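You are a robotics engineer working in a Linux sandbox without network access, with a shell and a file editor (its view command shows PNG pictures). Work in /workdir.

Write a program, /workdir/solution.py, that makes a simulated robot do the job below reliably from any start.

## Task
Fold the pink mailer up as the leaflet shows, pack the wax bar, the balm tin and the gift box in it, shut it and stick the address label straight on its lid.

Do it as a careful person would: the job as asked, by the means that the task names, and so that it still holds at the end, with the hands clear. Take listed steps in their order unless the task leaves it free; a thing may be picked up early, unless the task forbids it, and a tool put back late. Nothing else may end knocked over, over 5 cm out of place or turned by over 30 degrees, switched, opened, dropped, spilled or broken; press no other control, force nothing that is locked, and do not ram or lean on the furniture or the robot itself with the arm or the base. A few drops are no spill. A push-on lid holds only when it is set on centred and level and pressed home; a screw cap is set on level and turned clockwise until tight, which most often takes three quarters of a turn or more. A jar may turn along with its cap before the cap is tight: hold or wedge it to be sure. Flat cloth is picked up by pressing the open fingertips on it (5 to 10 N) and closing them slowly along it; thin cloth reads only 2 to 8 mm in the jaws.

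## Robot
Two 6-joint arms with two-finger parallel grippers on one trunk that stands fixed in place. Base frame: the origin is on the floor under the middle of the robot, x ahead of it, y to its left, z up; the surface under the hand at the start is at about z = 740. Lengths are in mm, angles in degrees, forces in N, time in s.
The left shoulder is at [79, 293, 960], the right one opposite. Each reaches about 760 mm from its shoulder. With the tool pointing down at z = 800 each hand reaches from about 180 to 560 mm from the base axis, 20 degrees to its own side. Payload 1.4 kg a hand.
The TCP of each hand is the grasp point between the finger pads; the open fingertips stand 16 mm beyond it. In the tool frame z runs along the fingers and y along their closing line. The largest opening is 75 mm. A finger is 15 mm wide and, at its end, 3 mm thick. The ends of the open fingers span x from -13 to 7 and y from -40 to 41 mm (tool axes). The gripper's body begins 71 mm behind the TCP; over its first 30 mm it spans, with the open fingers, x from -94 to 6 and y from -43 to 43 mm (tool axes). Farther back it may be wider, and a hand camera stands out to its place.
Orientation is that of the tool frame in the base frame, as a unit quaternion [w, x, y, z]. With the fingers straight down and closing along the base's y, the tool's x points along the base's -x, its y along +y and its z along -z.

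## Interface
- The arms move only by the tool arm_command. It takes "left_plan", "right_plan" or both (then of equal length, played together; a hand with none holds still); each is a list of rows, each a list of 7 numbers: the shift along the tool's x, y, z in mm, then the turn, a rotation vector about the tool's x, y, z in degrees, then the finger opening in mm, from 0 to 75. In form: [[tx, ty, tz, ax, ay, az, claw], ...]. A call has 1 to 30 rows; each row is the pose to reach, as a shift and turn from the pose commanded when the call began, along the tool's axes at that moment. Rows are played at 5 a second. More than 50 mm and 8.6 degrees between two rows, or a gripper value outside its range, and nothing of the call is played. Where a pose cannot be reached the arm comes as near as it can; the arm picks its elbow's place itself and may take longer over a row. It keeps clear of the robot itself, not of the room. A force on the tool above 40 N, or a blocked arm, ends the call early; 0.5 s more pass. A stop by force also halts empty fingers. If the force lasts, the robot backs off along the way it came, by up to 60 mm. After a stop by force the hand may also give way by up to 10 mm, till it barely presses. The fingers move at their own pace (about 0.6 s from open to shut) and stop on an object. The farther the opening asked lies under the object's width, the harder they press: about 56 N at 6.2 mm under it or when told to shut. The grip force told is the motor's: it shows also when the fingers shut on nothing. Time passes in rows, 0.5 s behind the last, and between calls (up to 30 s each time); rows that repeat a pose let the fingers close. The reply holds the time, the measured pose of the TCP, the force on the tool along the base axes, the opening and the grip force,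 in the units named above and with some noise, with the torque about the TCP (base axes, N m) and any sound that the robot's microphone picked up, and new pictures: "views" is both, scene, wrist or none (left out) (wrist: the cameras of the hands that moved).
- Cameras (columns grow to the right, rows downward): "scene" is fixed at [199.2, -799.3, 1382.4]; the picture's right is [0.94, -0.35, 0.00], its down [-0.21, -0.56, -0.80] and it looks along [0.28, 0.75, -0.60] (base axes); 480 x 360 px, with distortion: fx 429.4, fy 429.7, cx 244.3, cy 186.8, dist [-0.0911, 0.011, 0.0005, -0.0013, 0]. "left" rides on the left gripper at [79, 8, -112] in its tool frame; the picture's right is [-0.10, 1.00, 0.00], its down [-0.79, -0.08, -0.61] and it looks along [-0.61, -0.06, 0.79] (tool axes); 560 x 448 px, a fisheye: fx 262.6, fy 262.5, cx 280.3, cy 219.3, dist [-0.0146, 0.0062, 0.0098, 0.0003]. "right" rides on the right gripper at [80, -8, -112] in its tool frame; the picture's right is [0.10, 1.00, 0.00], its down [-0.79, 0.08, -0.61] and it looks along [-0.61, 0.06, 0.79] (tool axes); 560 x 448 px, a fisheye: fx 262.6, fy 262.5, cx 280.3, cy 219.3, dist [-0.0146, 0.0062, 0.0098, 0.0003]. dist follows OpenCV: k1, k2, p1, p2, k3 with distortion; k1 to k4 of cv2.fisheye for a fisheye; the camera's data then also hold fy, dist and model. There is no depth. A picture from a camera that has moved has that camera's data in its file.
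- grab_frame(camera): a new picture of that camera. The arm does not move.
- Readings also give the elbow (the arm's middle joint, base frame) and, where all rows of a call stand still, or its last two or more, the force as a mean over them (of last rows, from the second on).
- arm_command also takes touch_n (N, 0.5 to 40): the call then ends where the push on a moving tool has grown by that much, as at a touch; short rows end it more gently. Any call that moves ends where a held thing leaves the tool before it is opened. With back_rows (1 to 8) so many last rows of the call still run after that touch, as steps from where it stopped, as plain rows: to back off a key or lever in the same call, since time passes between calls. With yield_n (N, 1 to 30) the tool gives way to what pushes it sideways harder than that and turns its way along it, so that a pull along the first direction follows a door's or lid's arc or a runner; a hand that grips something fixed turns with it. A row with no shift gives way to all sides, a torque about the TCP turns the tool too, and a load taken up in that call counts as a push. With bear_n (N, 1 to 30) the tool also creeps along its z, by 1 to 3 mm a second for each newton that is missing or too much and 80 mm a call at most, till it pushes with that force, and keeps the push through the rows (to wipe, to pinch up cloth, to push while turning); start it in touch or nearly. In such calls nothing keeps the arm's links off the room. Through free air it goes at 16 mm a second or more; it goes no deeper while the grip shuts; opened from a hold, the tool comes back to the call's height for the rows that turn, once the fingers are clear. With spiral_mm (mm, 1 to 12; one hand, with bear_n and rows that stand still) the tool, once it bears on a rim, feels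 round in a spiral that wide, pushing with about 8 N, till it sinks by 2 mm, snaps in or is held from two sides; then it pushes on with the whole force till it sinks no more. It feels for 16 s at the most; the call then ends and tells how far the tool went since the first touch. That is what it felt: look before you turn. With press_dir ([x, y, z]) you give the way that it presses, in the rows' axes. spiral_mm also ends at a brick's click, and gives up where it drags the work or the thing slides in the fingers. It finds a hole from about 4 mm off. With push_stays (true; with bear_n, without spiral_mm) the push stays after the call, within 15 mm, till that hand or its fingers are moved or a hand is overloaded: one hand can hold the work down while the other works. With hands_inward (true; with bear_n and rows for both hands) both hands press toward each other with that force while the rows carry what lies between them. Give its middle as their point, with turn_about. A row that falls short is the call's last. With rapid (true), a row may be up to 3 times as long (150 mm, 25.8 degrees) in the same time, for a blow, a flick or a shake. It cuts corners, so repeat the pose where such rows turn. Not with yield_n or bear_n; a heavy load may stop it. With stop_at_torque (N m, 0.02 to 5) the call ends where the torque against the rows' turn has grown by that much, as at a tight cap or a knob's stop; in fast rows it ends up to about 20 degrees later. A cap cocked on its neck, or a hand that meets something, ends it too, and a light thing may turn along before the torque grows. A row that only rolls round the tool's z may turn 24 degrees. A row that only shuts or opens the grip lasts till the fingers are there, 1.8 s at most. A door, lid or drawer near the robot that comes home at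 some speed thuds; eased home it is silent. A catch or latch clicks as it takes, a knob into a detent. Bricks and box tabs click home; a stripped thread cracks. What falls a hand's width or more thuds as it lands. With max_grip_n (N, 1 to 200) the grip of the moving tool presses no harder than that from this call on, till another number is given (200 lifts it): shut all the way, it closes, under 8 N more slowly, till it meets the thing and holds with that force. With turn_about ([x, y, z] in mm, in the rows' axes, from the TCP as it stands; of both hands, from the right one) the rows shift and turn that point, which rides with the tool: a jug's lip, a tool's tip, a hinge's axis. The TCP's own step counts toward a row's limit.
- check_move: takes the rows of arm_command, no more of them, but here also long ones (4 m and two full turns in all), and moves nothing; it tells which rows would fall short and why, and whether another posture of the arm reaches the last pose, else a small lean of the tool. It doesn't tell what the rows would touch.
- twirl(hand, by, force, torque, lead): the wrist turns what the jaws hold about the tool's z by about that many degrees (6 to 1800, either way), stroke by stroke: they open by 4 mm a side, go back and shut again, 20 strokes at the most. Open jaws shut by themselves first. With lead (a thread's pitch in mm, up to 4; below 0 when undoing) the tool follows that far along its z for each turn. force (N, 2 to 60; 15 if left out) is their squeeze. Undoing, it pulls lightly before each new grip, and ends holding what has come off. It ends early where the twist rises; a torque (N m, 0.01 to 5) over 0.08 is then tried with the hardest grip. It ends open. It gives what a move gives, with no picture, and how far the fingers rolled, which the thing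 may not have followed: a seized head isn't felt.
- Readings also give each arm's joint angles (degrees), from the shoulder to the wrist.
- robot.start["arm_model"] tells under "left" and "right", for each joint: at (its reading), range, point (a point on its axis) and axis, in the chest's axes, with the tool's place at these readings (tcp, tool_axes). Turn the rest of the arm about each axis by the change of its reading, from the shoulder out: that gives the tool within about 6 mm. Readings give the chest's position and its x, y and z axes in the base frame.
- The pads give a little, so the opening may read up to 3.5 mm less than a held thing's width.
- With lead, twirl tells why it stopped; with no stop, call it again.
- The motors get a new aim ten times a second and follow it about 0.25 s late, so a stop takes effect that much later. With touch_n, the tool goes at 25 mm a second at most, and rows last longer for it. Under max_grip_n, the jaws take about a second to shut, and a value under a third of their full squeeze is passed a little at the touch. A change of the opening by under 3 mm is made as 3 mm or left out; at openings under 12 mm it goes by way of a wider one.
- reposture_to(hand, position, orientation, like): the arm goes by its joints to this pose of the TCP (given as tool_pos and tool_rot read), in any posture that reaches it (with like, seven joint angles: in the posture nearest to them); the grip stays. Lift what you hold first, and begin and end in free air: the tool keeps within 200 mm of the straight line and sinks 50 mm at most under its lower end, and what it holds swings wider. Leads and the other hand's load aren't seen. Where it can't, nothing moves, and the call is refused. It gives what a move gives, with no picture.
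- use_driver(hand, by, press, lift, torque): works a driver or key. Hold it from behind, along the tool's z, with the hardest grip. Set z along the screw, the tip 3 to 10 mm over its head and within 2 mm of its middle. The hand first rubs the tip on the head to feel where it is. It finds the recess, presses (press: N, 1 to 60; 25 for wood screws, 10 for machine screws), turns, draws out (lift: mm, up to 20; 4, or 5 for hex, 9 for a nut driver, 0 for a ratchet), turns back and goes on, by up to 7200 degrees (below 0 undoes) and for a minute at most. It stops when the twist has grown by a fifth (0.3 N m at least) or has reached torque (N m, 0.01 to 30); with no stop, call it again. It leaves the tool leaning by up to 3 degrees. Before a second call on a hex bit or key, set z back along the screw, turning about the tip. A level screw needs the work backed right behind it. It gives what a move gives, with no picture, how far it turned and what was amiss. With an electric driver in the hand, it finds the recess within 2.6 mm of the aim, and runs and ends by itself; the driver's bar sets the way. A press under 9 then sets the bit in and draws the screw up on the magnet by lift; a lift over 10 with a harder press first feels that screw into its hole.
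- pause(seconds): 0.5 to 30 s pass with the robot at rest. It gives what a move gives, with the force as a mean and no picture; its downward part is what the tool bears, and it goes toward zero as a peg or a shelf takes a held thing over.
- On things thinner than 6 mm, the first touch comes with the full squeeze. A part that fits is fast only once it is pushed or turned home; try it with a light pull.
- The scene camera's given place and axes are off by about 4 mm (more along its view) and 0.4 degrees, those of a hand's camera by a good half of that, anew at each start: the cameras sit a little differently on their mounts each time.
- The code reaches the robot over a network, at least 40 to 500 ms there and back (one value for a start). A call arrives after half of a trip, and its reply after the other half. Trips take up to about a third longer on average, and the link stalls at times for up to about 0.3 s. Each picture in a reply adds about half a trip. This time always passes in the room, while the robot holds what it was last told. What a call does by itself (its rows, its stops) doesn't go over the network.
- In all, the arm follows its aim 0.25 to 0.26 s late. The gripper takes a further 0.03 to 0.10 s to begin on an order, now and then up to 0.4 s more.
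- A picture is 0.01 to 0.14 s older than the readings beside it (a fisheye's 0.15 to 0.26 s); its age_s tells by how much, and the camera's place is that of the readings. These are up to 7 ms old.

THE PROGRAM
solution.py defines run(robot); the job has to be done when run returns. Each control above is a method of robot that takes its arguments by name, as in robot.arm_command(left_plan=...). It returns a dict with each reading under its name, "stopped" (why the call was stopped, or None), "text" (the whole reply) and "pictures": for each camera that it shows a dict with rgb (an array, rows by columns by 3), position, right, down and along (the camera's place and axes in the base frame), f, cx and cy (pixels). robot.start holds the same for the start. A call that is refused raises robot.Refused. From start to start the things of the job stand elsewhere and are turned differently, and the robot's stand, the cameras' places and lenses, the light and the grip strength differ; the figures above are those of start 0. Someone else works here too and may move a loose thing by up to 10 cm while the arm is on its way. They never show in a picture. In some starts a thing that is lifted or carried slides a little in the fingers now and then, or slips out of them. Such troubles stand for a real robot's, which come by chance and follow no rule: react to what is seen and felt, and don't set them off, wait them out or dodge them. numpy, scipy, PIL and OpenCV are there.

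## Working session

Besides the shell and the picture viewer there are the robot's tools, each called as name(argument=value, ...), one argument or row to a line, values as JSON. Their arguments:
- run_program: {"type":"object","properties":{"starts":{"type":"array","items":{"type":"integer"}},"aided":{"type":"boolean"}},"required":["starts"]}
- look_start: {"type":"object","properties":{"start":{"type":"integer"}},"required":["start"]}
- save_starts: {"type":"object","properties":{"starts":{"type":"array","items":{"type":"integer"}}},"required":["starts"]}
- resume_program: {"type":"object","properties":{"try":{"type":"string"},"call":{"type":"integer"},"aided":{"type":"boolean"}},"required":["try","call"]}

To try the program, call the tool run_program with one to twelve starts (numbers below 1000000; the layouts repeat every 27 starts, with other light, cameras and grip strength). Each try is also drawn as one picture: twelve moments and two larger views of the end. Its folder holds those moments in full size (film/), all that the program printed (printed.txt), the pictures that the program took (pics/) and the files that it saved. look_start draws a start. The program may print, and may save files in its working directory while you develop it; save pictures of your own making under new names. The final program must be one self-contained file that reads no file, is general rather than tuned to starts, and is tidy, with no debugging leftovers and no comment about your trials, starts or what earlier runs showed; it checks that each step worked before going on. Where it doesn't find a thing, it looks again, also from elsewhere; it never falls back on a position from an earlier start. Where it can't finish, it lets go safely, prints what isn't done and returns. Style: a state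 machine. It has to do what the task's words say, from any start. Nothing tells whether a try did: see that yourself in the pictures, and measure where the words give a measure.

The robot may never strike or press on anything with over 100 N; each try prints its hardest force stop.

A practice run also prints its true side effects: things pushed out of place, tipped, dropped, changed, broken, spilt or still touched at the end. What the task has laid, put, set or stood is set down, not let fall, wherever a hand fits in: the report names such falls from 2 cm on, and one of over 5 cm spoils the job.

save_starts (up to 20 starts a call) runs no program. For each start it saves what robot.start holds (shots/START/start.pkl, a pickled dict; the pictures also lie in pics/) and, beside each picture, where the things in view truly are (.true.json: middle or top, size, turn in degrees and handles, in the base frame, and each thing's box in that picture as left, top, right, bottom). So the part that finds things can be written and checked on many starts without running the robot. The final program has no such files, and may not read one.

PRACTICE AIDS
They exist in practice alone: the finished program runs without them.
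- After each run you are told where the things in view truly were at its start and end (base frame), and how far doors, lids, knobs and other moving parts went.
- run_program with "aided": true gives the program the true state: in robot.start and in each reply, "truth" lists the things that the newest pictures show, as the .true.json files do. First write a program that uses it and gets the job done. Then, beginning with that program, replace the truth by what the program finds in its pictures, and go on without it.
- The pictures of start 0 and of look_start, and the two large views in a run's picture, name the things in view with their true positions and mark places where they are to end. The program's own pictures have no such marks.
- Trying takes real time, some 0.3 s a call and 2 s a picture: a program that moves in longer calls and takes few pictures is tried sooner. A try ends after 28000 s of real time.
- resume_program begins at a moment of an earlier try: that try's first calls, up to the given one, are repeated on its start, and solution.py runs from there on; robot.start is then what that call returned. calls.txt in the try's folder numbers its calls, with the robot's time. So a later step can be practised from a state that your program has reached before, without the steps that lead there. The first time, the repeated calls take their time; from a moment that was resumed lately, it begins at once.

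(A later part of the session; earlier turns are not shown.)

```bash
cd /workdir && git status --short | head && wc -l src/*.py && cat src/60_fold.py
```

```text
    98 src/10_geom.py
   114 src/15_view.py
   190 src/20_arm.py
   188 src/30_mailer.py
    96 src/35_room.py
   180 src/37_track.py
    98 src/38_wares.py
   179 src/40_motion.py
    72 src/45_plan.py
   139 src/50_job.py
   296 src/60_fold.py
    86 src/70_pack.py
   146 src/80_close.py
    80 src/85_label.py
   291 src/90_states.py
  2253 total

# ---------------------------------------------------------------- folding

TOE = np.array([-6.0, 0.0, 15.2])       # the fingertip's corner on its slanted side
HEEL = np.array([6.0, 0.0, 15.2])       # and that on its straight side
CREASE_TORQUE = 1.2                     # N mm for each mm of a crease that is being folded


def springs_back_to(angle):
    return 0.56 * max(angle - 12.5, 0)


class Folder(Finder):

    def along(self, *direction):
        return self.box[:3, :3] @ direction

    def on_panel(self, name, angle, radius, across, **others):
        """A point on a panel's outer face at some fold, the way out from the crease, and the way it folds."""
        _, point, axis, _ = PANELS[name]
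        at = panel_poses(self.box, {**self.angles, **others, name: angle})[name]
        out = np.cross(Z, axis)
        return apply(at, point + across * np.abs(axis) + radius * out - CARD / 2 * Z), at[:3, :3] @ out, at[:3, 2]

    def pushing(self, name, angle, radius, across, attitude, opening=None, edgewise=0.0, effort=1.0, **others):
        """The stop at which a hand holds a panel at an angle, against its crease."""
        point, out, onward = self.on_panel(name, angle, radius, across, **others)
        _, _, axis, outline = PANELS[name]
        force = effort * CREASE_TORQUE * np.ptp(outline @ axis) * min(angle / 12.5, 1) / radius
        return Stop(pose(point, self.box[:3, :3]) @ attitude, opening, force * onward - edgewise * out,
                    {**others, name: angle})

    def pin(self, arm, x, y, yaw, pitch, force=22.0):
        """Hold the mailer down with the open fingertips."""
        tool = self.hand((x, arm.side * y, CARD + 7 * sin(pitch)), -arm.side * yaw, pitch)
        self.reach(arm, shift(z=80) @ tool, 56)
        self.move(arm, tool)
        self.press(arm, -force * Z)
        arm.holding = True

    def unpin(self, *arms, rise=90.0):
        for arm in arms:
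            arm.holding = False
        self.together({arm: [Stop(arm.tool), shift(z=8) @ arm.tool] for arm in arms}, stride=3)
        self.together({arm: [shift(z=rise) @ arm.goal] for arm in arms})

    def drag(self, target):
        """Slide the flat blank with the fingertips of both hands."""
        def hold(arm, box, y, lean):
            return box @ hand_pose((0, arm.side * y, CARD + 2), -arm.side * 15, 12, arm.side * lean)

        ways, holds = {}, {}
        for arm in self.arms:
            choice = self.roomiest(arm, lambda *choice: [Stop(hold(arm, box, *choice), 0) for box in (self.box, target)],
                                   (140, 120, 105), (0, 15))
            first, last, holds[arm] = [hold(arm, box, *choice) for box in (self.box, target, pose())]
            self.reach(arm, shift(z=40) @ first, 0)
            way = apply(last, TIP) - apply(first, TIP)
            push = 2.7 * way / max(np.linalg.norm(way), 4) - 5 * Z
            ways[arm] = [first, *[Stop(first, push=-5 * Z)] * 2, Stop(first, push=push), Stop(last, push=push)]
        self.together(ways, stride=8, twist=2)
        left, right = [apply(arm.tool, TIP) for arm in self.arms]
        self.box = on_table(*left[:2], atan2(*(left - right)[1::-1]) - 90) @ shift(y=-apply(holds[self.left], TIP)[1])
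        self.note('dragged')
        self.unpin(*self.arms)

    def scoop(self, arm, name, across, yaw, length, force):
        """Raise a flat flap's edge on one corner of a fingertip, and slip the other corner in under it.

        Gives the function for further stops of this finger under the flap.
        """
        side = np.sign(np.cross(Z, PANELS[name][2]) @ turn(Z, yaw)[:3, 1])

        def stop(angle, radius, twist, pitch, lean, edgewise=0.0, opening=60, effort=1.0, down=0.0):
            attitude = hand_pose((0, 0, 0), yaw + side * twist, pitch, -side * lean, TOE + side * opening / 2 * Y)
            result = self.pushing(name, angle, radius, across, attitude, opening, edgewise, effort)
            result.push -= down * Z
            return result

        beside = stop(0, length + 8, -8, 0, 6)
        self.reach(arm, shift(z=40) @ beside.tool, beside.opening)
        self.move(arm, beside, stride=15)
        self.move(arm, stop(0, length + 8, -8, 0, 6, down=2), stop(0, length - 1, -8, 0, 6, 2, down=2),
                  *[stop(0, length - 1, -8, 0, 6, force, down=2)] * 2, stride=3)
        self.note('edge')
        lift = atan2(7.5, length)
        self.move(arm, stop(0.7 * lift, length, -8, 25, 6, force), stop(lift, length, -8, 35, 35, force),
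                  stop(lift, length, 8, 35, 35, force), stride=4, twist=4)
        self.note('under')
        return stop

    def raise_front(self, arm):
        stop = self.scoop(arm, "front", arm.side * 45, -arm.side * 90, WALL, 6)
        self.move(arm, stop(20, 65, 8, 38, 38, 6), stop(35, 62, 4, 40, 38, 4), stop(50, 58, 0, 42, 35, 2),
                  stop(70, 52, 0, 45, 25, 0, 30), *[stop(angle, 50, 0, 45, 10, 0, 20) for angle in (90, 110, 125, 140)],
                  stride=6)
        self.note('over')
        self.insist([arm], self.on_panel("front", 140, 0, 0)[2], 9)
        self.call("pause", seconds=4)
        self.note('insisted')
        self.move(arm, *[stop(angle, 50, 0, 45, 10, 0, 20, 0) for angle in (120, 95, 72)], stride=10)
        self.angles["front"] = springs_back_to(140)
        self.move(arm, shift(z=45) @ arm.goal)
        self.note('front up')

    def right_front(self, arm):
        """Push the front wall upright again."""
        attitude = hand_pose((0, 0, 0), -arm.side * 90, 25, arm.side * 32, TIP + arm.side * 2.5 * Y)
        stops = [self.pushing("front", angle, 48, arm.side * 50, attitude, 0, 0, effort)
                 for angle, effort in ((60, 0), (72, 0), (90, 0.4))]
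        self.reach(arm, shift(z=35) @ stops[0].tool, 0)
        self.move(arm, *stops, stride=8)
        self.note('pushed')
        self.move(arm, stops[1], stops[0], shift(z=35) @ stops[0].tool, stride=6)
        self.note('front')

    def sweep(self, arm, name, across, length=51.7, peak=135, seconds=5):
        """Fold in an ear or a wing that stands free in the air, with the inner face of a finger."""
        parent = inverse(self.box) @ panel_poses(self.box, self.angles)[PANELS[name][0]]
        tilt = atan2(parent[2, 0], parent[0, 0])

        def stop(pitch, wedge, angle, radius, opening, effort=1.0):
            corner = (6 * np.sign(pitch - tilt), arm.side * opening / 2, 15.2)
            attitude = pose(axes=parent[:3, :3]) @ hand_pose((0, 0, 0), 0, pitch - tilt, -arm.side * wedge, corner)
            result = self.pushing(name, angle, radius, across, attitude, opening, 0, effort)
            result.angles = {name: max(angle, 0)}
            return result

        def way(pitch, wedge):
            return [stop(pitch, wedge, -10, length + 6, 24, 0), stop(pitch, wedge, -10, length - 6, 24, 0),
                    stop(pitch, wedge, 10, length - 9, 24), stop(pitch, wedge, 35, length - 13, 24),
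                    *[stop(pitch, np.interp(angle, (35, 95), (wedge, 5)), angle, length - 15, 24)
                      for angle in steps(35, peak, 20)]]

        pitch, wedge = self.roomiest(arm, way, (20, 10, 30, 0, 40), (50, 40))
        stops = way(pitch, wedge)
        self.reach(arm, pose(self.along(0, arm.side * 15, 10)) @ stops[0].tool, 24)
        self.move(arm, *stops, stride=8)
        self.note('swept')
        self.insist([arm], self.on_panel(name, peak, 0, 0)[2], 5)
        self.call("pause", seconds=seconds)
        self.note('insisted')
        rest = springs_back_to(peak)
        self.move(arm, *[stop(pitch, 10, angle, length - 15, 40, 0) for angle in steps(peak, rest - 12, 20)], stride=12)
        self.angles[name] = rest
        self.move(arm, Stop(arm.goal @ shift(z=-50), angles={name: rest}))
        self.note(name)

    def fold_flat_ear(self, arm):
        name = arm.name + " back ear"
        stop = self.scoop(arm, name, 82, 0, 51.7, 4.5)
        self.move(arm, stop(22, 51.5, 8, 35, 38, 4), stop(38, 49, 4, 35, 38, 3), stop(55, 44, 0, 35, 32, 1),
                  stop(75, 38, 0, 25, 20, 0, 30), *[stop(angle, 36, 0, 20, 10, 0, 20) for angle in (95, 115, 135)],
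                  stride=6)
        self.note('over')
        self.insist([arm], self.on_panel(name, 135, 0, 0)[2], 5)
        self.note('insisted')
        self.move(arm, *[stop(angle, 36, 0, 20, 10, 0, 30, 0) for angle in (115, 90, 62)], stride=10)
        self.angles[name] = springs_back_to(130)
        self.move(arm, arm.goal @ shift(z=-45))
        self.note(name)

    def on_ear(self, arm, lead, wall, opening=None, down=0.0, box=None):
        """The stop of a hand that holds its back ear by the faces; the wall's angle exceeds its pitch by lead."""
        upright = hand_pose((28, arm.side * EAR_AT, 33), 0, 90 - lead)
        return Stop((self.box if box is None else box) @ turn(-Y, wall - 90, PANELS["back"][1]) @ upright,
                    opening, -down * Z, {"back": wall, arm.name + " back ear": 90})

    def take_ear(self, arm):
        def way(lead):
            grasp = self.on_ear(arm, lead, self.angles.get("back", 0), 36)
            return [Stop(grasp.tool @ shift(z=-40), 36, angles=grasp.angles), grasp]

        arm.lead, = self.roomiest(arm, way, range(40, -31, -5))
        self.reach(arm, way(arm.lead)[0].tool, 36)
        self.move(arm, way(arm.lead)[1])
        self.grip(arm, 0, max_grip_n=45)
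        self.note('gripped')
        self.holds(arm, 1, 5)

    def heave(self, arm, angle):
        """Turn the back wall by the ear that a hand holds."""
        self.move(arm, *[self.on_ear(arm, arm.lead, wall, None, 7) for wall in steps(self.angles.get("back", 0), angle, 5)],
                  twist=4)
        self.angles["back"] = angle
        self.note('heaved')

    def carry(self, target):
        """Move the mailer by what both hands hold of it."""
        change, lift = target @ inverse(self.box), shift(z=5)
        self.together({arm: [lift @ arm.tool, lift @ change @ arm.tool, Stop(change @ arm.tool, push=arm.push)]
                       for arm in self.arms}, stride=10, twist=2)
        self.box = target
        self.note('carried')

    def clamp_ears(self, arm):
        """Take the ends of both ears of a side, and draw them down to the floor: both walls stand upright."""
        def stop(y, z, down=0):
            return Stop(self.hand((4.5, arm.side * y, z), 0, 29), None, -down * Z,
                        {f"{arm.name} {wall} ear": 90 for wall in ("front", "back")})

        self.reach(arm, stop(93, 22).tool @ shift(z=-65), 34)
        self.move(arm, stop(93, 22), stride=12)
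        self.move(arm, Stop(stop(EAR_AT, 22).tool, 14))
        self.grip(arm, 0, max_grip_n=10)
        self.note('light')
        self.move(arm, stop(EAR_AT, 20, 14), stop(EAR_AT, 12, 14), stride=2)
        self.note('down')
        self.grip(arm, 0, max_grip_n=45)
        self.move(arm, Stop(arm.tool, push=-10 * Z))
        self.angles.update(front=91, back=91)
        self.note('clamped')
        self.holds(arm, 1, 5)

    def holds(self, arm, least, most):
        """Check by the opening that the fingers have shut on as much card as they should."""
        arm.holding = least <= arm.width <= most or DRY
        if not arm.holding:
            raise Trouble(f"the {arm.name} hand has shut on {arm.width:.0f} mm")

    def let_go(self, arm, opening=36, rise=45):
        arm.holding = False
        self.move(arm, Stop(arm.tool))
        self.grip(arm, opening)
        self.move(arm, arm.goal @ shift(z=-rise))

    def raise_side(self, arm):
        name = arm.name + " outer"
        stop = self.scoop(arm, name, 0, 0, SIDE_FLAP, 3.5)
        self.move(arm, stop(11, 133, 8, 35, 42, 3), stop(19, 127, 4, 30, 55, 1.5), stop(28, 115, 0, 25, 65, 0, 50),
                  stop(40, 100, 0, 25, 65, 0, 50), stop(55, 96, 0, 25, 58, 0, 50), stride=8)
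        self.note('half up')
        self.move(arm, *[stop(angle, 96, 0, 25, 50, 0, 60) for angle in (70, 85, 96)], stride=8)
        self.note('side up')
        self.move(arm, *[stop(angle, radius, 0, 25, 60, 0, 60, 0) for angle, radius in ((80, 100), (60, 100), (38, 105), (35, 160))])
        self.angles[name] = springs_back_to(90)
        self.note(name)

    def roll_side(self, arm):
        """Roll a side wall down over the ears with one finger while the other backs it, and pinch it flat."""
        side = arm.name

        def stop(outer, roll, radius, lean, opening, effort=1.0):
            top = np.interp(roll, (0, 25, 100, 160, 180), (0, 13, 65, 80, 70))
            attitude = hand_pose((0, 0, 0), 0, 48, -arm.side * lean, (5, -arm.side * opening / 2, 15.2))
            return self.pushing(side + " inner", roll - top, radius, 28, attitude, opening, 0, effort,
                                **{side + " outer": outer, side + " top": top})

        outer, roll = self.angles[side + " outer"], self.angles.get(side + " top", 0) + self.angles.get(side + " inner", 0)
        first = stop(outer - 10, roll, 48, 42, 10, 0)
        self.reach(arm, first.tool @ shift(z=-45), 10)
        self.move(arm, first, *[stop(angle, roll + 10, 48, 45, 10) for angle in steps(outer, 90, 20)], stride=12)
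        self.note('upright')
        self.move(arm, *[stop(90, *row) for row in (
            (25, 48, 45, 60), (45, 48, 40, 72), (70, 47, 33, 74), (95, 46, 22, 66), (120, 46, 10, 53),
            (140, 47, 3, 43, 0.7), (160, 48, 0, 27, 0.4), (175, 48, 0, 15, 0))], stride=6)
        self.note('rolled')
        self.grip(arm, 0, max_grip_n=45)
        self.note('pinched')
        if arm.width > 12:
            raise Trouble(f"the {side} wall does not go down")

    def lock(self, *names):
        self.locked.update(names)
        self.angles.update(dict.fromkeys(names, 90))

    def press_tabs(self, arm):
        """Bear on the rolled wall with the palm, and work it with the fingers until its tabs click home."""
        home = {f"{arm.name} {part}": 90 for part in ("outer", "top", "inner")}
        self.clicks = 0
        self.grip(arm, 13)
        self.move(arm, Stop(self.hand((32, arm.side * 89, 18), 0, 48), None, -3 * Z, home), stride=4)
        for force in (12, 12, 16, 16, 20, 20, 24, 24):
            self.press(arm, -force * Z)
            self.grip(arm, 0)
            self.grip(arm, 13)
            self.note(force)
            if self.clicks:
                break
        else:
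            if not DRY: raise Trouble(f"the tabs of the {arm.name} wall do not click home")
        self.lock(*home, arm.name + " front ear", arm.name + " back ear")
        self.move(arm, Stop(arm.tool), Stop(self.hand((10, arm.side * 89.8, 42), 0, 48), angles=home), stride=6)
        self.grip(arm, 0)
        self.press(arm, -8 * Z)
        self.holds(arm, 6, 12)

    def hold_wall(self, arm, x=5, pitch=40):
        """Take a finished side wall by its faces."""
        wall = {f"{arm.name} {part}": 90 for part in ("outer", "top", "inner", "front ear", "back ear")}
        tool = self.hand((x, arm.side * 89.8, 45), 0, pitch)
        self.reach(arm, tool @ shift(z=-50), 36)
        self.move(arm, Stop(tool, angles=wall))
        self.grip(arm, 0, max_grip_n=30)
        self.press(arm, -6 * Z)
        self.holds(arm, 6, 12)bash: git: command not found
```

```bash
cd /workdir && cat src/90_states.py
```

```text
# ---------------------------------------------------------------- the states

class Machine(Labeller):
    """Each state does one step of the job, checks it, and gives the next state.

    A state that raises Trouble is entered again after the hands have made room and looked anew.
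    """

    TRIES = 4

    def work(self):
        state, failures = self.finding_the_mailer, Counter()
        while state:
            try:
                state = state()
                self.reached(state)
            except (Trouble, self.robot.Refused) as trouble:
                if state != self.making_room:
                    self.interrupted = state
                if isinstance(trouble, Slipped):
                    self.left.held, self.label_in_hand = {}, None
                step = self.interrupted.__name__.replace("_", " ")
                print(f"Trouble while {step}: {trouble}.")
                failures[step] += 1
                state = self.making_room if failures[step] < self.TRIES else self.giving_up

    def back_off(self, arm):
        """Ease off, open the fingers and draw a hand out of the mailer."""
        arm.holding = False
        if apply(arm.tool, TIP)[2] < TABLE_Z + 165 or arm.width < 70:
            self.let_go(arm, np.clip(arm.width + 12, 36, 75))
            self.move(arm, self.reachable(arm, shift(z=40) @ arm.goal))

    def making_room(self):
        idle = [arm for arm in self.arms if not (arm.holding and arm.width > 0.8) and not arm.held
                and not (arm is self.right and self.label_in_hand is not None)]
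        for arm in idle:
            self.back_off(arm)
        if self.interrupted != self.finding_the_mailer:
            self.inspect(*idle, unsure=self.touched)
        return self.interrupted

    def giving_up(self):
        print(f"Not done: {self.interrupted.__name__.replace('_', ' ')}, and the steps after it.")
        for arm in self.arms:
            with suppress(Trouble, self.robot.Refused):
                for _, held in arm.held.values():
                    self.move(arm, shift(z=TRAY_Z - (arm.tool @ held)[2, 3]) @ arm.goal, stride=6)
            with suppress(Trouble, self.robot.Refused):
                if arm is self.left or self.label_in_hand is None:
                    self.back_off(arm)
        return None

    def expect(self, name, least, most=180):
        if not least <= self.angles.get(name, 0) <= most:
            raise Trouble(f"the {name} stands at {self.angles.get(name, 0):.0f} degrees")

    def lacks(self, name, least):
        return self.angles.get(name, 0) < least

    def free_place(self, solids, y):
        """The place nearest to the best one for both arms at which the solids keep clear of the other things."""
        def cost(place):
            room = gap({i: (solid, place) for i, solid in enumerate(solids)}, self.things, 18)[0]
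            return 2 * abs(place[0, 3] - 410 - 0.3 * max(-40 - place[1, 3], 0)) + abs(place[1, 3] - y) - 30 * room

        return min((on_table(x, y, 0) for x in range(395, 445, 15) for y in range(-160, 110, 6)), key=cost)

    def centre_mailer(self, solids):
        target = self.free_place(solids, -10)
        if np.abs(difference(self.box, target)[:2]).max() > 12:
            self.carry(target)

    def keep_ear(self, arm):
        if not arm.holding:
            self.take_ear(arm)

    def finding_the_mailer(self):
        self.find_mailer()
        self.calibrate()
        return self.finding_the_other_things

    def finding_the_other_things(self):
        self.find_wares(WARES)
        x, y = self.wares[GIFT][:2, 3] - self.wares[TIN][:2, 3]
        self.things["tray"] = TRAY, on_table(*self.wares[WAX][:2, 3], atan2(y, x))
        self.find_label()
        return self.placing_the_blank

    def placing_the_blank(self):
        target = self.free_place([*BOARDS.values(), ELBOW_ROOM[1], EAR_ROOM], -40)
        self.inspect(*self.arms)
        for _ in range(3):
            miss = difference(target, self.box)
            if np.linalg.norm(miss[:2]) < 8 and abs(miss[5]) < 4:
                return self.raising_the_front_wall
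            self.drag(target)
            self.inspect(*self.arms)
        raise Trouble("the blank does not come along")

    def raising_the_front_wall(self):
        if not self.left.holding:
            self.pin(self.left, 45, 60, 90, 45)
            self.inspect(self.right)
        if self.lacks("front", 60):
            self.raise_front(self.right)
            self.inspect(self.right, unsure=["front"])
        self.expect("front", 60)
        return self.folding_the_right_ears

    def folding_the_right_ears(self):
        if self.lacks("right front ear", 58):
            self.sweep(self.right, "right front ear", -85)
            self.inspect(self.right, unsure=["right front ear"])
        if self.lacks("right back ear", 58):
            self.fold_flat_ear(self.right)
            self.inspect(self.right, unsure=["right back ear"])
        self.expect("right front ear", 58)
        self.expect("right back ear", 58)
        return self.lifting_the_back_wall

    def lifting_the_back_wall(self):
        self.keep_ear(self.right)
        if self.left.holding:
            self.unpin(self.left)
        self.heave(self.right, 25)
        self.inspect(self.left)
        self.expect("back", 15)
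        return self.folding_the_left_ears

    def folding_the_left_ears(self):
        if not self.right.holding:
            return self.lifting_the_back_wall
        for name, across in (("left front ear", -85), ("left back ear", 85)):
            if self.lacks(name, 62):
                self.sweep(self.left, name, across)
                self.inspect(self.left, unsure=[name])
            self.expect(name, 62)
        return self.raising_the_left_side

    def raising_the_left_side(self):
        self.keep_ear(self.right)
        self.heave(self.right, min(self.right.lead + 46, 50))
        self.inspect(self.left)
        if self.lacks("left outer", 22):
            self.raise_side(self.left)
            self.inspect(self.left, unsure=["left outer"])
        self.expect("left outer", 22)
        return self.changing_hands

    def changing_hands(self):
        self.keep_ear(self.left)
        if self.right.holding:
            self.carry(self.free_place([ELBOW_ROOM[-1], block((-60, 160), (0, 170), (0, 30))], -10))
            self.let_go(self.right)
        self.inspect(self.right)
        return self.raising_the_right_side

    def raising_the_right_side(self):
        self.keep_ear(self.left)
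        if self.lacks("right outer", 22):
            self.raise_side(self.right)
            self.inspect(self.right, unsure=["right outer"])
        self.expect("right outer", 22)
        return self.standing_the_walls_upright

    def standing_the_walls_upright(self):
        self.keep_ear(self.left)
        if not self.right.holding:
            self.heave(self.left, min(self.left.lead + 54, 88))
            self.inspect(self.right)
            if self.lacks("front", 80):
                self.right_front(self.right)
            self.clamp_ears(self.right)
        self.centre_mailer([block((-70, 70), (-235, 235), (50, 110))])
        self.let_go(self.left)
        self.inspect(self.left, unsure=["back", "left outer"])
        return self.rolling_the_left_wall

    def rolling_the_left_wall(self):
        if not self.left.holding:
            if self.lacks("back", 80) or self.lacks("front", 84):
                self.let_go(self.right)
                self.inspect(*self.arms)
                return self.changing_hands
            self.roll_side(self.left)
            self.press_tabs(self.left)
        if self.right.holding:
            self.let_go(self.right)
        self.inspect(self.right, unsure=["right outer"])
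        return self.rolling_the_right_wall

    def rolling_the_right_wall(self):
        if "right inner" not in self.locked:
            self.roll_side(self.right)
            self.press_tabs(self.right)
        if self.right.holding:
            self.centre_mailer([block((-70, 100), (-200, 200), (50, 110))])
            self.let_go(self.right, rise=100)
        self.lock("front", "back")
        self.inspect(self.right)
        return self.leaning_the_lid_back

    def leaning_the_lid_back(self):
        self.lean_lid(self.right)
        self.inspect(self.right, unsure=["lid"])
        self.expect("lid", -45, -15)
        self.let_go(self.left, rise=70)
        return self.packing

    def packing(self):
        if self.left.held:
            ware = next(ware for ware in WARES if ware.name in self.left.held)
        else:
            ware = next(ware for ware in WARES if ware not in self.packed)
            self.find_wares([ware], self.wares[ware][:2, 3])
            self.pick(self.left, ware)
        self.inspect(self.right)
        self.put(self.left, ware)
        self.count_contents(self.left)
        if ware not in self.packed:
            raise Trouble(f"the {ware.name} does not lie in its place")
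        return self.packing if len(self.packed) < len(WARES) else self.creasing_the_tuck_flap

    def creasing_the_tuck_flap(self):
        if not self.left.holding:
            self.inspect(*self.arms)
            self.hold_wall(self.left)
            self.inspect(self.right)
        if self.lacks("tuck", 33):
            self.crease_tuck(self.right)
            self.inspect(self.right, unsure=["lid", "tuck"])
        self.expect("tuck", 33)
        self.let_go(self.left, rise=70)
        return self.folding_the_wings

    def folding_the_wings(self):
        self.inspect(*self.arms)
        self.fold_wings()
        self.inspect(*self.arms, unsure=["lid", "left wing", "right wing"])
        self.expect("left wing", 38)
        self.expect("right wing", 38)
        return self.lowering_the_lid

    def lowering_the_lid(self):
        self.lower_lid()
        self.inspect(*self.arms, unsure=["lid", "tuck", "left wing", "right wing"])
        self.expect("lid", 30)
        self.expect("left wing", 80)
        self.expect("right wing", 80)
        return self.tucking_the_flap_in

    def tucking_the_flap_in(self):
        if not self.left.holding:
            self.bear_on_wall(self.left)
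            self.inspect(self.right)
        self.tuck_in(self.right)
        self.inspect(self.right, unsure=["lid", "tuck"])
        self.expect("tuck", 85)
        return self.pressing_the_lid_shut

    def pressing_the_lid_shut(self):
        self.press_lid(self.right)
        if self.left.holding:
            self.unpin(self.left)
        self.inspect(*self.arms, unsure=["lid"])
        self.expect("lid", 86)
        return self.taking_the_label

    def taking_the_label(self):
        self.find_label()
        self.take_label(self.right)
        return self.sticking_the_label_on

    def sticking_the_label_on(self):
        if self.label_in_hand is None:
            return self.taking_the_label if self.label_on_lid() is None else self.smoothing_the_label
        self.lay_label(self.right)
        return self.smoothing_the_label

    def smoothing_the_label(self):
        self.smooth_label(self.left)
        self.inspect(self.right, self.left)
        offset = self.label_on_lid()
        if offset is None:
            raise Trouble("the label is not on the lid")
        if abs(offset[5]) > 8:
            print(f"Not done: the label sticks {abs(offset[5]):.0f} degrees askew.")
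        return None
```

```bash
cd /workdir && cat src/40_motion.py src/45_plan.py
```

```text
# ---------------------------------------------------------------- moving

class Trouble(Exception):
    """A step did not go as it should."""


class NoRoom(Trouble):
    """There is no clear way for a hand."""


class Slipped(Trouble):
    """What the hand carried has left it."""


class Stop:
    """A place on a hand's way: its pose, its opening and the force that its fingertips exert."""

    def __init__(self, tool, opening=None, push=(0, 0, 0), angles=None):
        self.tool, self.opening, self.push, self.angles = tool, opening, push, angles or {}


def between(first, last, part):
    """The pose part of the way along the fingertips' straight line."""
    return first @ pose(TIP) @ nudge(difference(first @ pose(TIP), last @ pose(TIP)) * part) @ pose(-TIP)


def eased(run):
    """The rows after the first of a run (rows by arms by values), slowed down toward its end."""
    sizes = np.abs(np.diff(run[..., :6], axis=0) / [1, 1, 1, 2, 2, 2]).max((1, 2)) + 1e-3
    left, rows = np.r_[np.cumsum(sizes[::-1])[::-1], 0], np.arange(len(run))
    marks = [float(rows[-1])]
    while marks[-1] > 1e-6:
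        way = np.interp(marks[-1], rows, left)
        marks.append(max(marks[-1] - 1, np.interp(-(way + 0.15 + np.sqrt(1.2 * way)), -left, rows)))
    return np.apply_along_axis(lambda values: np.interp(marks[-2::-1], rows, values), 0, run)


class Hands:
    """Moves both arms to true poses and takes pictures."""

    def __init__(self, robot):
        self.robot = robot
        self.left, self.right = self.arms = [Arm(name, robot.start) for name in ("left", "right")]
        self.reply = robot.start
        self.clicks = 0
        self.touched = set()    # the folds that the fingers have worked on since the last look

    def call(self, control, **arguments):
        self.reply = getattr(self.robot, control)(**arguments)
        for arm in self.arms:
            arm.read(self.reply)
        self.clicks += sum(line.count("click") for line in self.reply["text"].splitlines() if line.startswith("heard"))
        return self.reply

    def look(self, arm):
        view = View(self.robot.grab_frame(camera=arm.name)["pictures"][arm.name])
        view.arm, view.q, view.slack, view.opening = arm, arm.q, arm.slack, arm.width
        view.told_mount = inverse(arm.reading) @ view.pose
        view.pose = view.reckoned = arm.tool @ arm.true_mount
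        return view

    def set_aim(self, arm, aim):
        """Give the motors an aim outright; after this it is known exactly."""
        arm.aim = aim
        x, y, z, w = Rotation.from_matrix(aim[:3, :3]).as_quat().tolist()
        self.call("reposture_to", hand=arm.name, position=aim[:3, 3].tolist(),
                  orientation=[w, x, y, z], like=np.insert(arm.angles(aim), 2, 0).tolist())

    def reposture(self, arm, tool):
        arm.wanted, arm.sense, arm.push = arm.motor_angles(tool), np.zeros(6), np.zeros(3)
        self.set_aim(arm, arm.chain(arm.wanted)[0])

    def drive(self, plans, openings=None, pushes=None, **options):
        """Play runs of motor angles, openings and forces, five a second."""
        openings = {arm: np.atleast_1d(run) for arm, run in (openings or {}).items()}
        pushes = {arm: np.atleast_2d(run) for arm, run in (pushes or {}).items()}
        count = max(len(run) for runs in (plans, openings, pushes) for run in runs.values())

        def padded(run):
            return np.asarray(run, float)[np.minimum(np.arange(count), len(run) - 1)]

        tracks = {}
        for arm in {**plans, **openings, **pushes}:
            q = np.clip(padded(plans.get(arm, [arm.wanted])), arm.limits[:, 0] + 3, arm.limits[:, 1] - 3)
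            tracks[arm] = ([arm.aim, *arm.aims(q, padded(pushes.get(arm, [arm.push])))],
                           padded(openings.get(arm, [arm.opening])))
        rows = []
        for i in range(count):
            sixes = {arm: difference(aims[i], aims[i + 1]) for arm, (aims, _) in tracks.items()}
            size = max(max(np.linalg.norm(s[:3]) / 48, np.linalg.norm(s[3:]) / 8, 1e-6) for s in sixes.values())
            rows += [{arm: (aims[i] @ nudge(sixes[arm] * part), widths[i]) for arm, (aims, widths) in tracks.items()}
                     for part in steps(0, 1, 1 / size)]
        while rows:
            turns = [max(np.linalg.norm(difference(arm.aim, row[arm][0])[3:]) for arm in row) for row in rows[:30]]
            count = np.sum(np.maximum.accumulate(turns) < 160)
            part, rows = rows[:count], rows[count:]
            arguments = {arm.name + "_plan": [[*difference(arm.aim, row[arm][0]).tolist(), float(row[arm][1])]
                                              for row in part] for arm in tracks}
            for arm in tracks:
                arm.aim, arm.opening = part[-1][arm]
            reply = self.call("arm_command", **arguments, **options)
            why = reply["stopped"] or ("out of reach" if "short by" in reply["text"] else "")
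            slipped = "left the tool" in why
            for arm in self.arms:
                if why and arm not in tracks:       # a stop takes the aim from both arms
                    self.set_aim(arm, arm.aim)
            if slipped and not any(arm.held for arm in tracks):      # a fold gave way between the fingers
                done = int(re.search(r"\d+", why + " 30").group())
                for arm in tracks:
                    self.set_aim(arm, part[:done][-1][arm][0])
                rows = part[min(done, len(part) - 1):] + rows
            elif why:
                for arm in tracks:
                    self.reposture(arm, arm.tool)
                raise (Slipped if slipped else Trouble)(f"the arm was stopped: {why}")

    def play(self, runs, **options):
        """Play rows of motor angles, opening and force for each arm, with a gentle end."""
        rows = eased(np.stack([[np.r_[arm.wanted, arm.opening, arm.push], *run] for arm, run in runs.items()], 1))
        self.drive(*[{arm: rows[:, i, part] for i, arm in enumerate(runs)} for part in (slice(6), 6, slice(7, 10))],
                   **options)

    def together(self, ways, stride=20.0, twist=5.0, **options):
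        """Take hands along straight lines through their stops, in step with each other."""
        runs = {arm: [] for arm in ways}
        last = {arm: (arm.goal, np.r_[arm.opening, arm.push]) for arm in ways}
        for stops in zip(*ways.values()):
            stops = [stop if isinstance(stop, Stop) else Stop(stop) for stop in stops]
            sixes = [difference(last[arm][0] @ pose(TIP), stop.tool @ pose(TIP)) for arm, stop in zip(ways, stops)]
            size = max(max(np.linalg.norm(six[:3]) / stride, np.linalg.norm(six[3:]) / twist, 1) for six in sixes)
            for arm, stop in zip(ways, stops):
                self.touched.update(stop.angles)
                tool, rest = last[arm]
                last[arm] = stop.tool, np.r_[rest[0] if stop.opening is None else stop.opening, stop.push]
                parts = steps(0, 1, 1 / size)
                angles = arm.motor_angles(np.array([between(tool, stop.tool, part) for part in parts]))
                runs[arm] += list(np.c_[angles, rest + np.outer(parts, last[arm][1] - rest)])
        self.play(runs, **options)

    def move(self, arm, *stops, **options):
        self.together({arm: stops}, **options)

    def swing(self, targets, openings=None):
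        """Take hands to poses through free air, by the joints."""
        changes = {arm: arm.motor_angles(tool) - arm.wanted for arm, tool in targets.items()}
        size = np.abs(np.array([*changes.values()]) / [4, 4, 5, 6, 6, 7]).max() + 1e-6
        self.play({arm: [np.r_[arm.wanted + change * part, (openings or {}).get(arm, arm.opening), 0, 0, 0]
                         for part in steps(0, 1, 1 / size)] for arm, change in changes.items()})
        for arm, change in changes.items():
            arm.learn_friction(np.abs(change) > 4)

    def press(self, arm, force):
        """Build up a force on what the fingertips touch."""
        self.drive({}, pushes={arm: np.linspace(arm.push, force, 4)[1:]})

    def insist(self, arms, direction, most, tolerance=2.0):
        """Push harder along a direction until the fingertips have got there; gives what is still missing."""
        for attempt in range(6):
            missing = {arm: (apply(arm.goal, TIP) - apply(arm.tool, TIP)) @ direction for arm in arms}
            more = {arm: min(way / (direction @ arm.compliance() @ direction), most - arm.push @ direction, 3)
                    for arm, way in missing.items() if way > tolerance}
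            if max(more.values(), default=0) < 0.2 or attempt == 5:
                return max(missing.values())
            self.drive({}, pushes={arm: arm.push + np.outer(steps(0, force, 1), direction) for arm, force in more.items()})

    def steer(self, ways, **options):
        """Take hands from stop to stop, and make up by force for what their fingertips fall short."""
        extra = {arm: np.zeros(3) for arm in ways}
        for stops in zip(*ways.values()):
            self.together({arm: [Stop(stop.tool, stop.opening, stop.push + extra[arm], stop.angles)]
                           for arm, stop in zip(ways, stops)}, stride=3, **options)
            self.note(('steer', *[arm.push.round(1).tolist() for arm in ways]))
            for arm in ways:
                extra[arm] += 0.7 * np.linalg.solve(arm.compliance(), apply(arm.goal, TIP) - apply(arm.tool, TIP))
                extra[arm] *= min(1, 4 / (np.linalg.norm(extra[arm]) + 1e-9))

    def grip(self, arm, opening, **options):
        self.drive({}, {arm: [opening] * 2}, **options)


class Careful(Hands):
    """Chooses among ways by how clear they keep of the room, the mailer and the other arm."""

    AMPLE = 12.0

    def __init__(self, robot):
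        super().__init__(robot)
        self.box = None         # the mailer's frame
        self.angles = {}        # its folds
        self.things = {}        # placed solids of what else is on the table

    def other(self, arm):
        return self.left if arm is self.right else self.right

    def leeway(self, arm, stops, beat=-np.inf):
        """The least room (mm) at any of the stops; the search ends once it is down to `beat`."""
        other, least = self.other(arm), self.AMPLE
        for margin in arm.margin([stop.tool for stop in stops]):
            least = min(least, 3 * (margin - 3))
        partner = arm_solids(other, other.goal, other.opening)
        opening, angles = arm.opening, dict(self.angles)
        for stop in stops:
            if least <= beat:
                break
            opening = opening if stop.opening is None else stop.opening
            angles.update(stop.angles)
            solids, boards = arm_solids(arm, stop.tool, opening), mailer_solids(self.box, angles)
            fingers = {name: solids.pop(name) for name in list(solids) if name.startswith(("tip", "finger"))}
            standing = {name: board for name, board in boards.items()
                        if name not in stop.angles and apply(board[1], board[0].middle)[2] > TABLE_Z + 5}
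            least = gap({**solids, **fingers}, {**partner, **PLATFORM}, least + 8)[0] - 8
            least = gap(solids, {**boards, **TABLE, **self.things}, least)[0]
            least = gap(fingers, {**standing, **self.things}, least - 6)[0] + 6
        return least

    def roomiest(self, arm, way, *choices, least=-5.0):
        """The choices, preferred ones first, for which way(*choice) leaves the most room."""
        best, most = None, -np.inf
        for choice in itertools.product(*choices):
            room = self.leeway(arm, way(*choice), most + 1)
            if room > most + 1:
                best, most = choice, room
        if most < least:
            raise NoRoom(f"there is no room for the {arm.name} hand")
        return best

    def reach(self, arm, tool, opening=None):
        """Bring a free hand to a pose, by a detour where the direct way is tight."""
        opening = arm.opening if opening is None else opening

        def corners(rise, back, out):
            aside = shift(-back, arm.side * out, rise)
            return [self.reachable(arm, aside @ end) for end in (arm.goal, tool) if rise or back or out] + [tool]

        def way(*detour):
            qs = [arm.wanted, *arm.motor_angles(np.array(corners(*detour)))]
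            return [Stop(arm.true_pose(a + (b - a) * part), opening) for a, b in zip(qs, qs[1:])
                    for part in steps(0, 1, 1 / (np.abs((b - a) / [4, 5, 6, 8, 10, 15]).max() + 1e-6))]

        least = min(self.leeway(arm, [Stop(arm.goal, opening)]), 0) - 5
        for corner in corners(*self.roomiest(arm, way, (0, 60, 130), (0, 60), (0, 80), least=least)):
            self.swing({arm: corner}, {arm: opening})

    def reachable(self, arm, tool, about=TIP, margin=8.0):
        """The pose, with the fingers swung away from the shoulder as far as the reach asks."""
        point = apply(tool, about)
        axis = unit(np.cross(point - arm.base, Z))
        options = np.array([turn(axis, angle, point) @ tool for angle in range(0, 60, 2)])
        return options[np.argmax(np.minimum(arm.margin(options), margin))]
```

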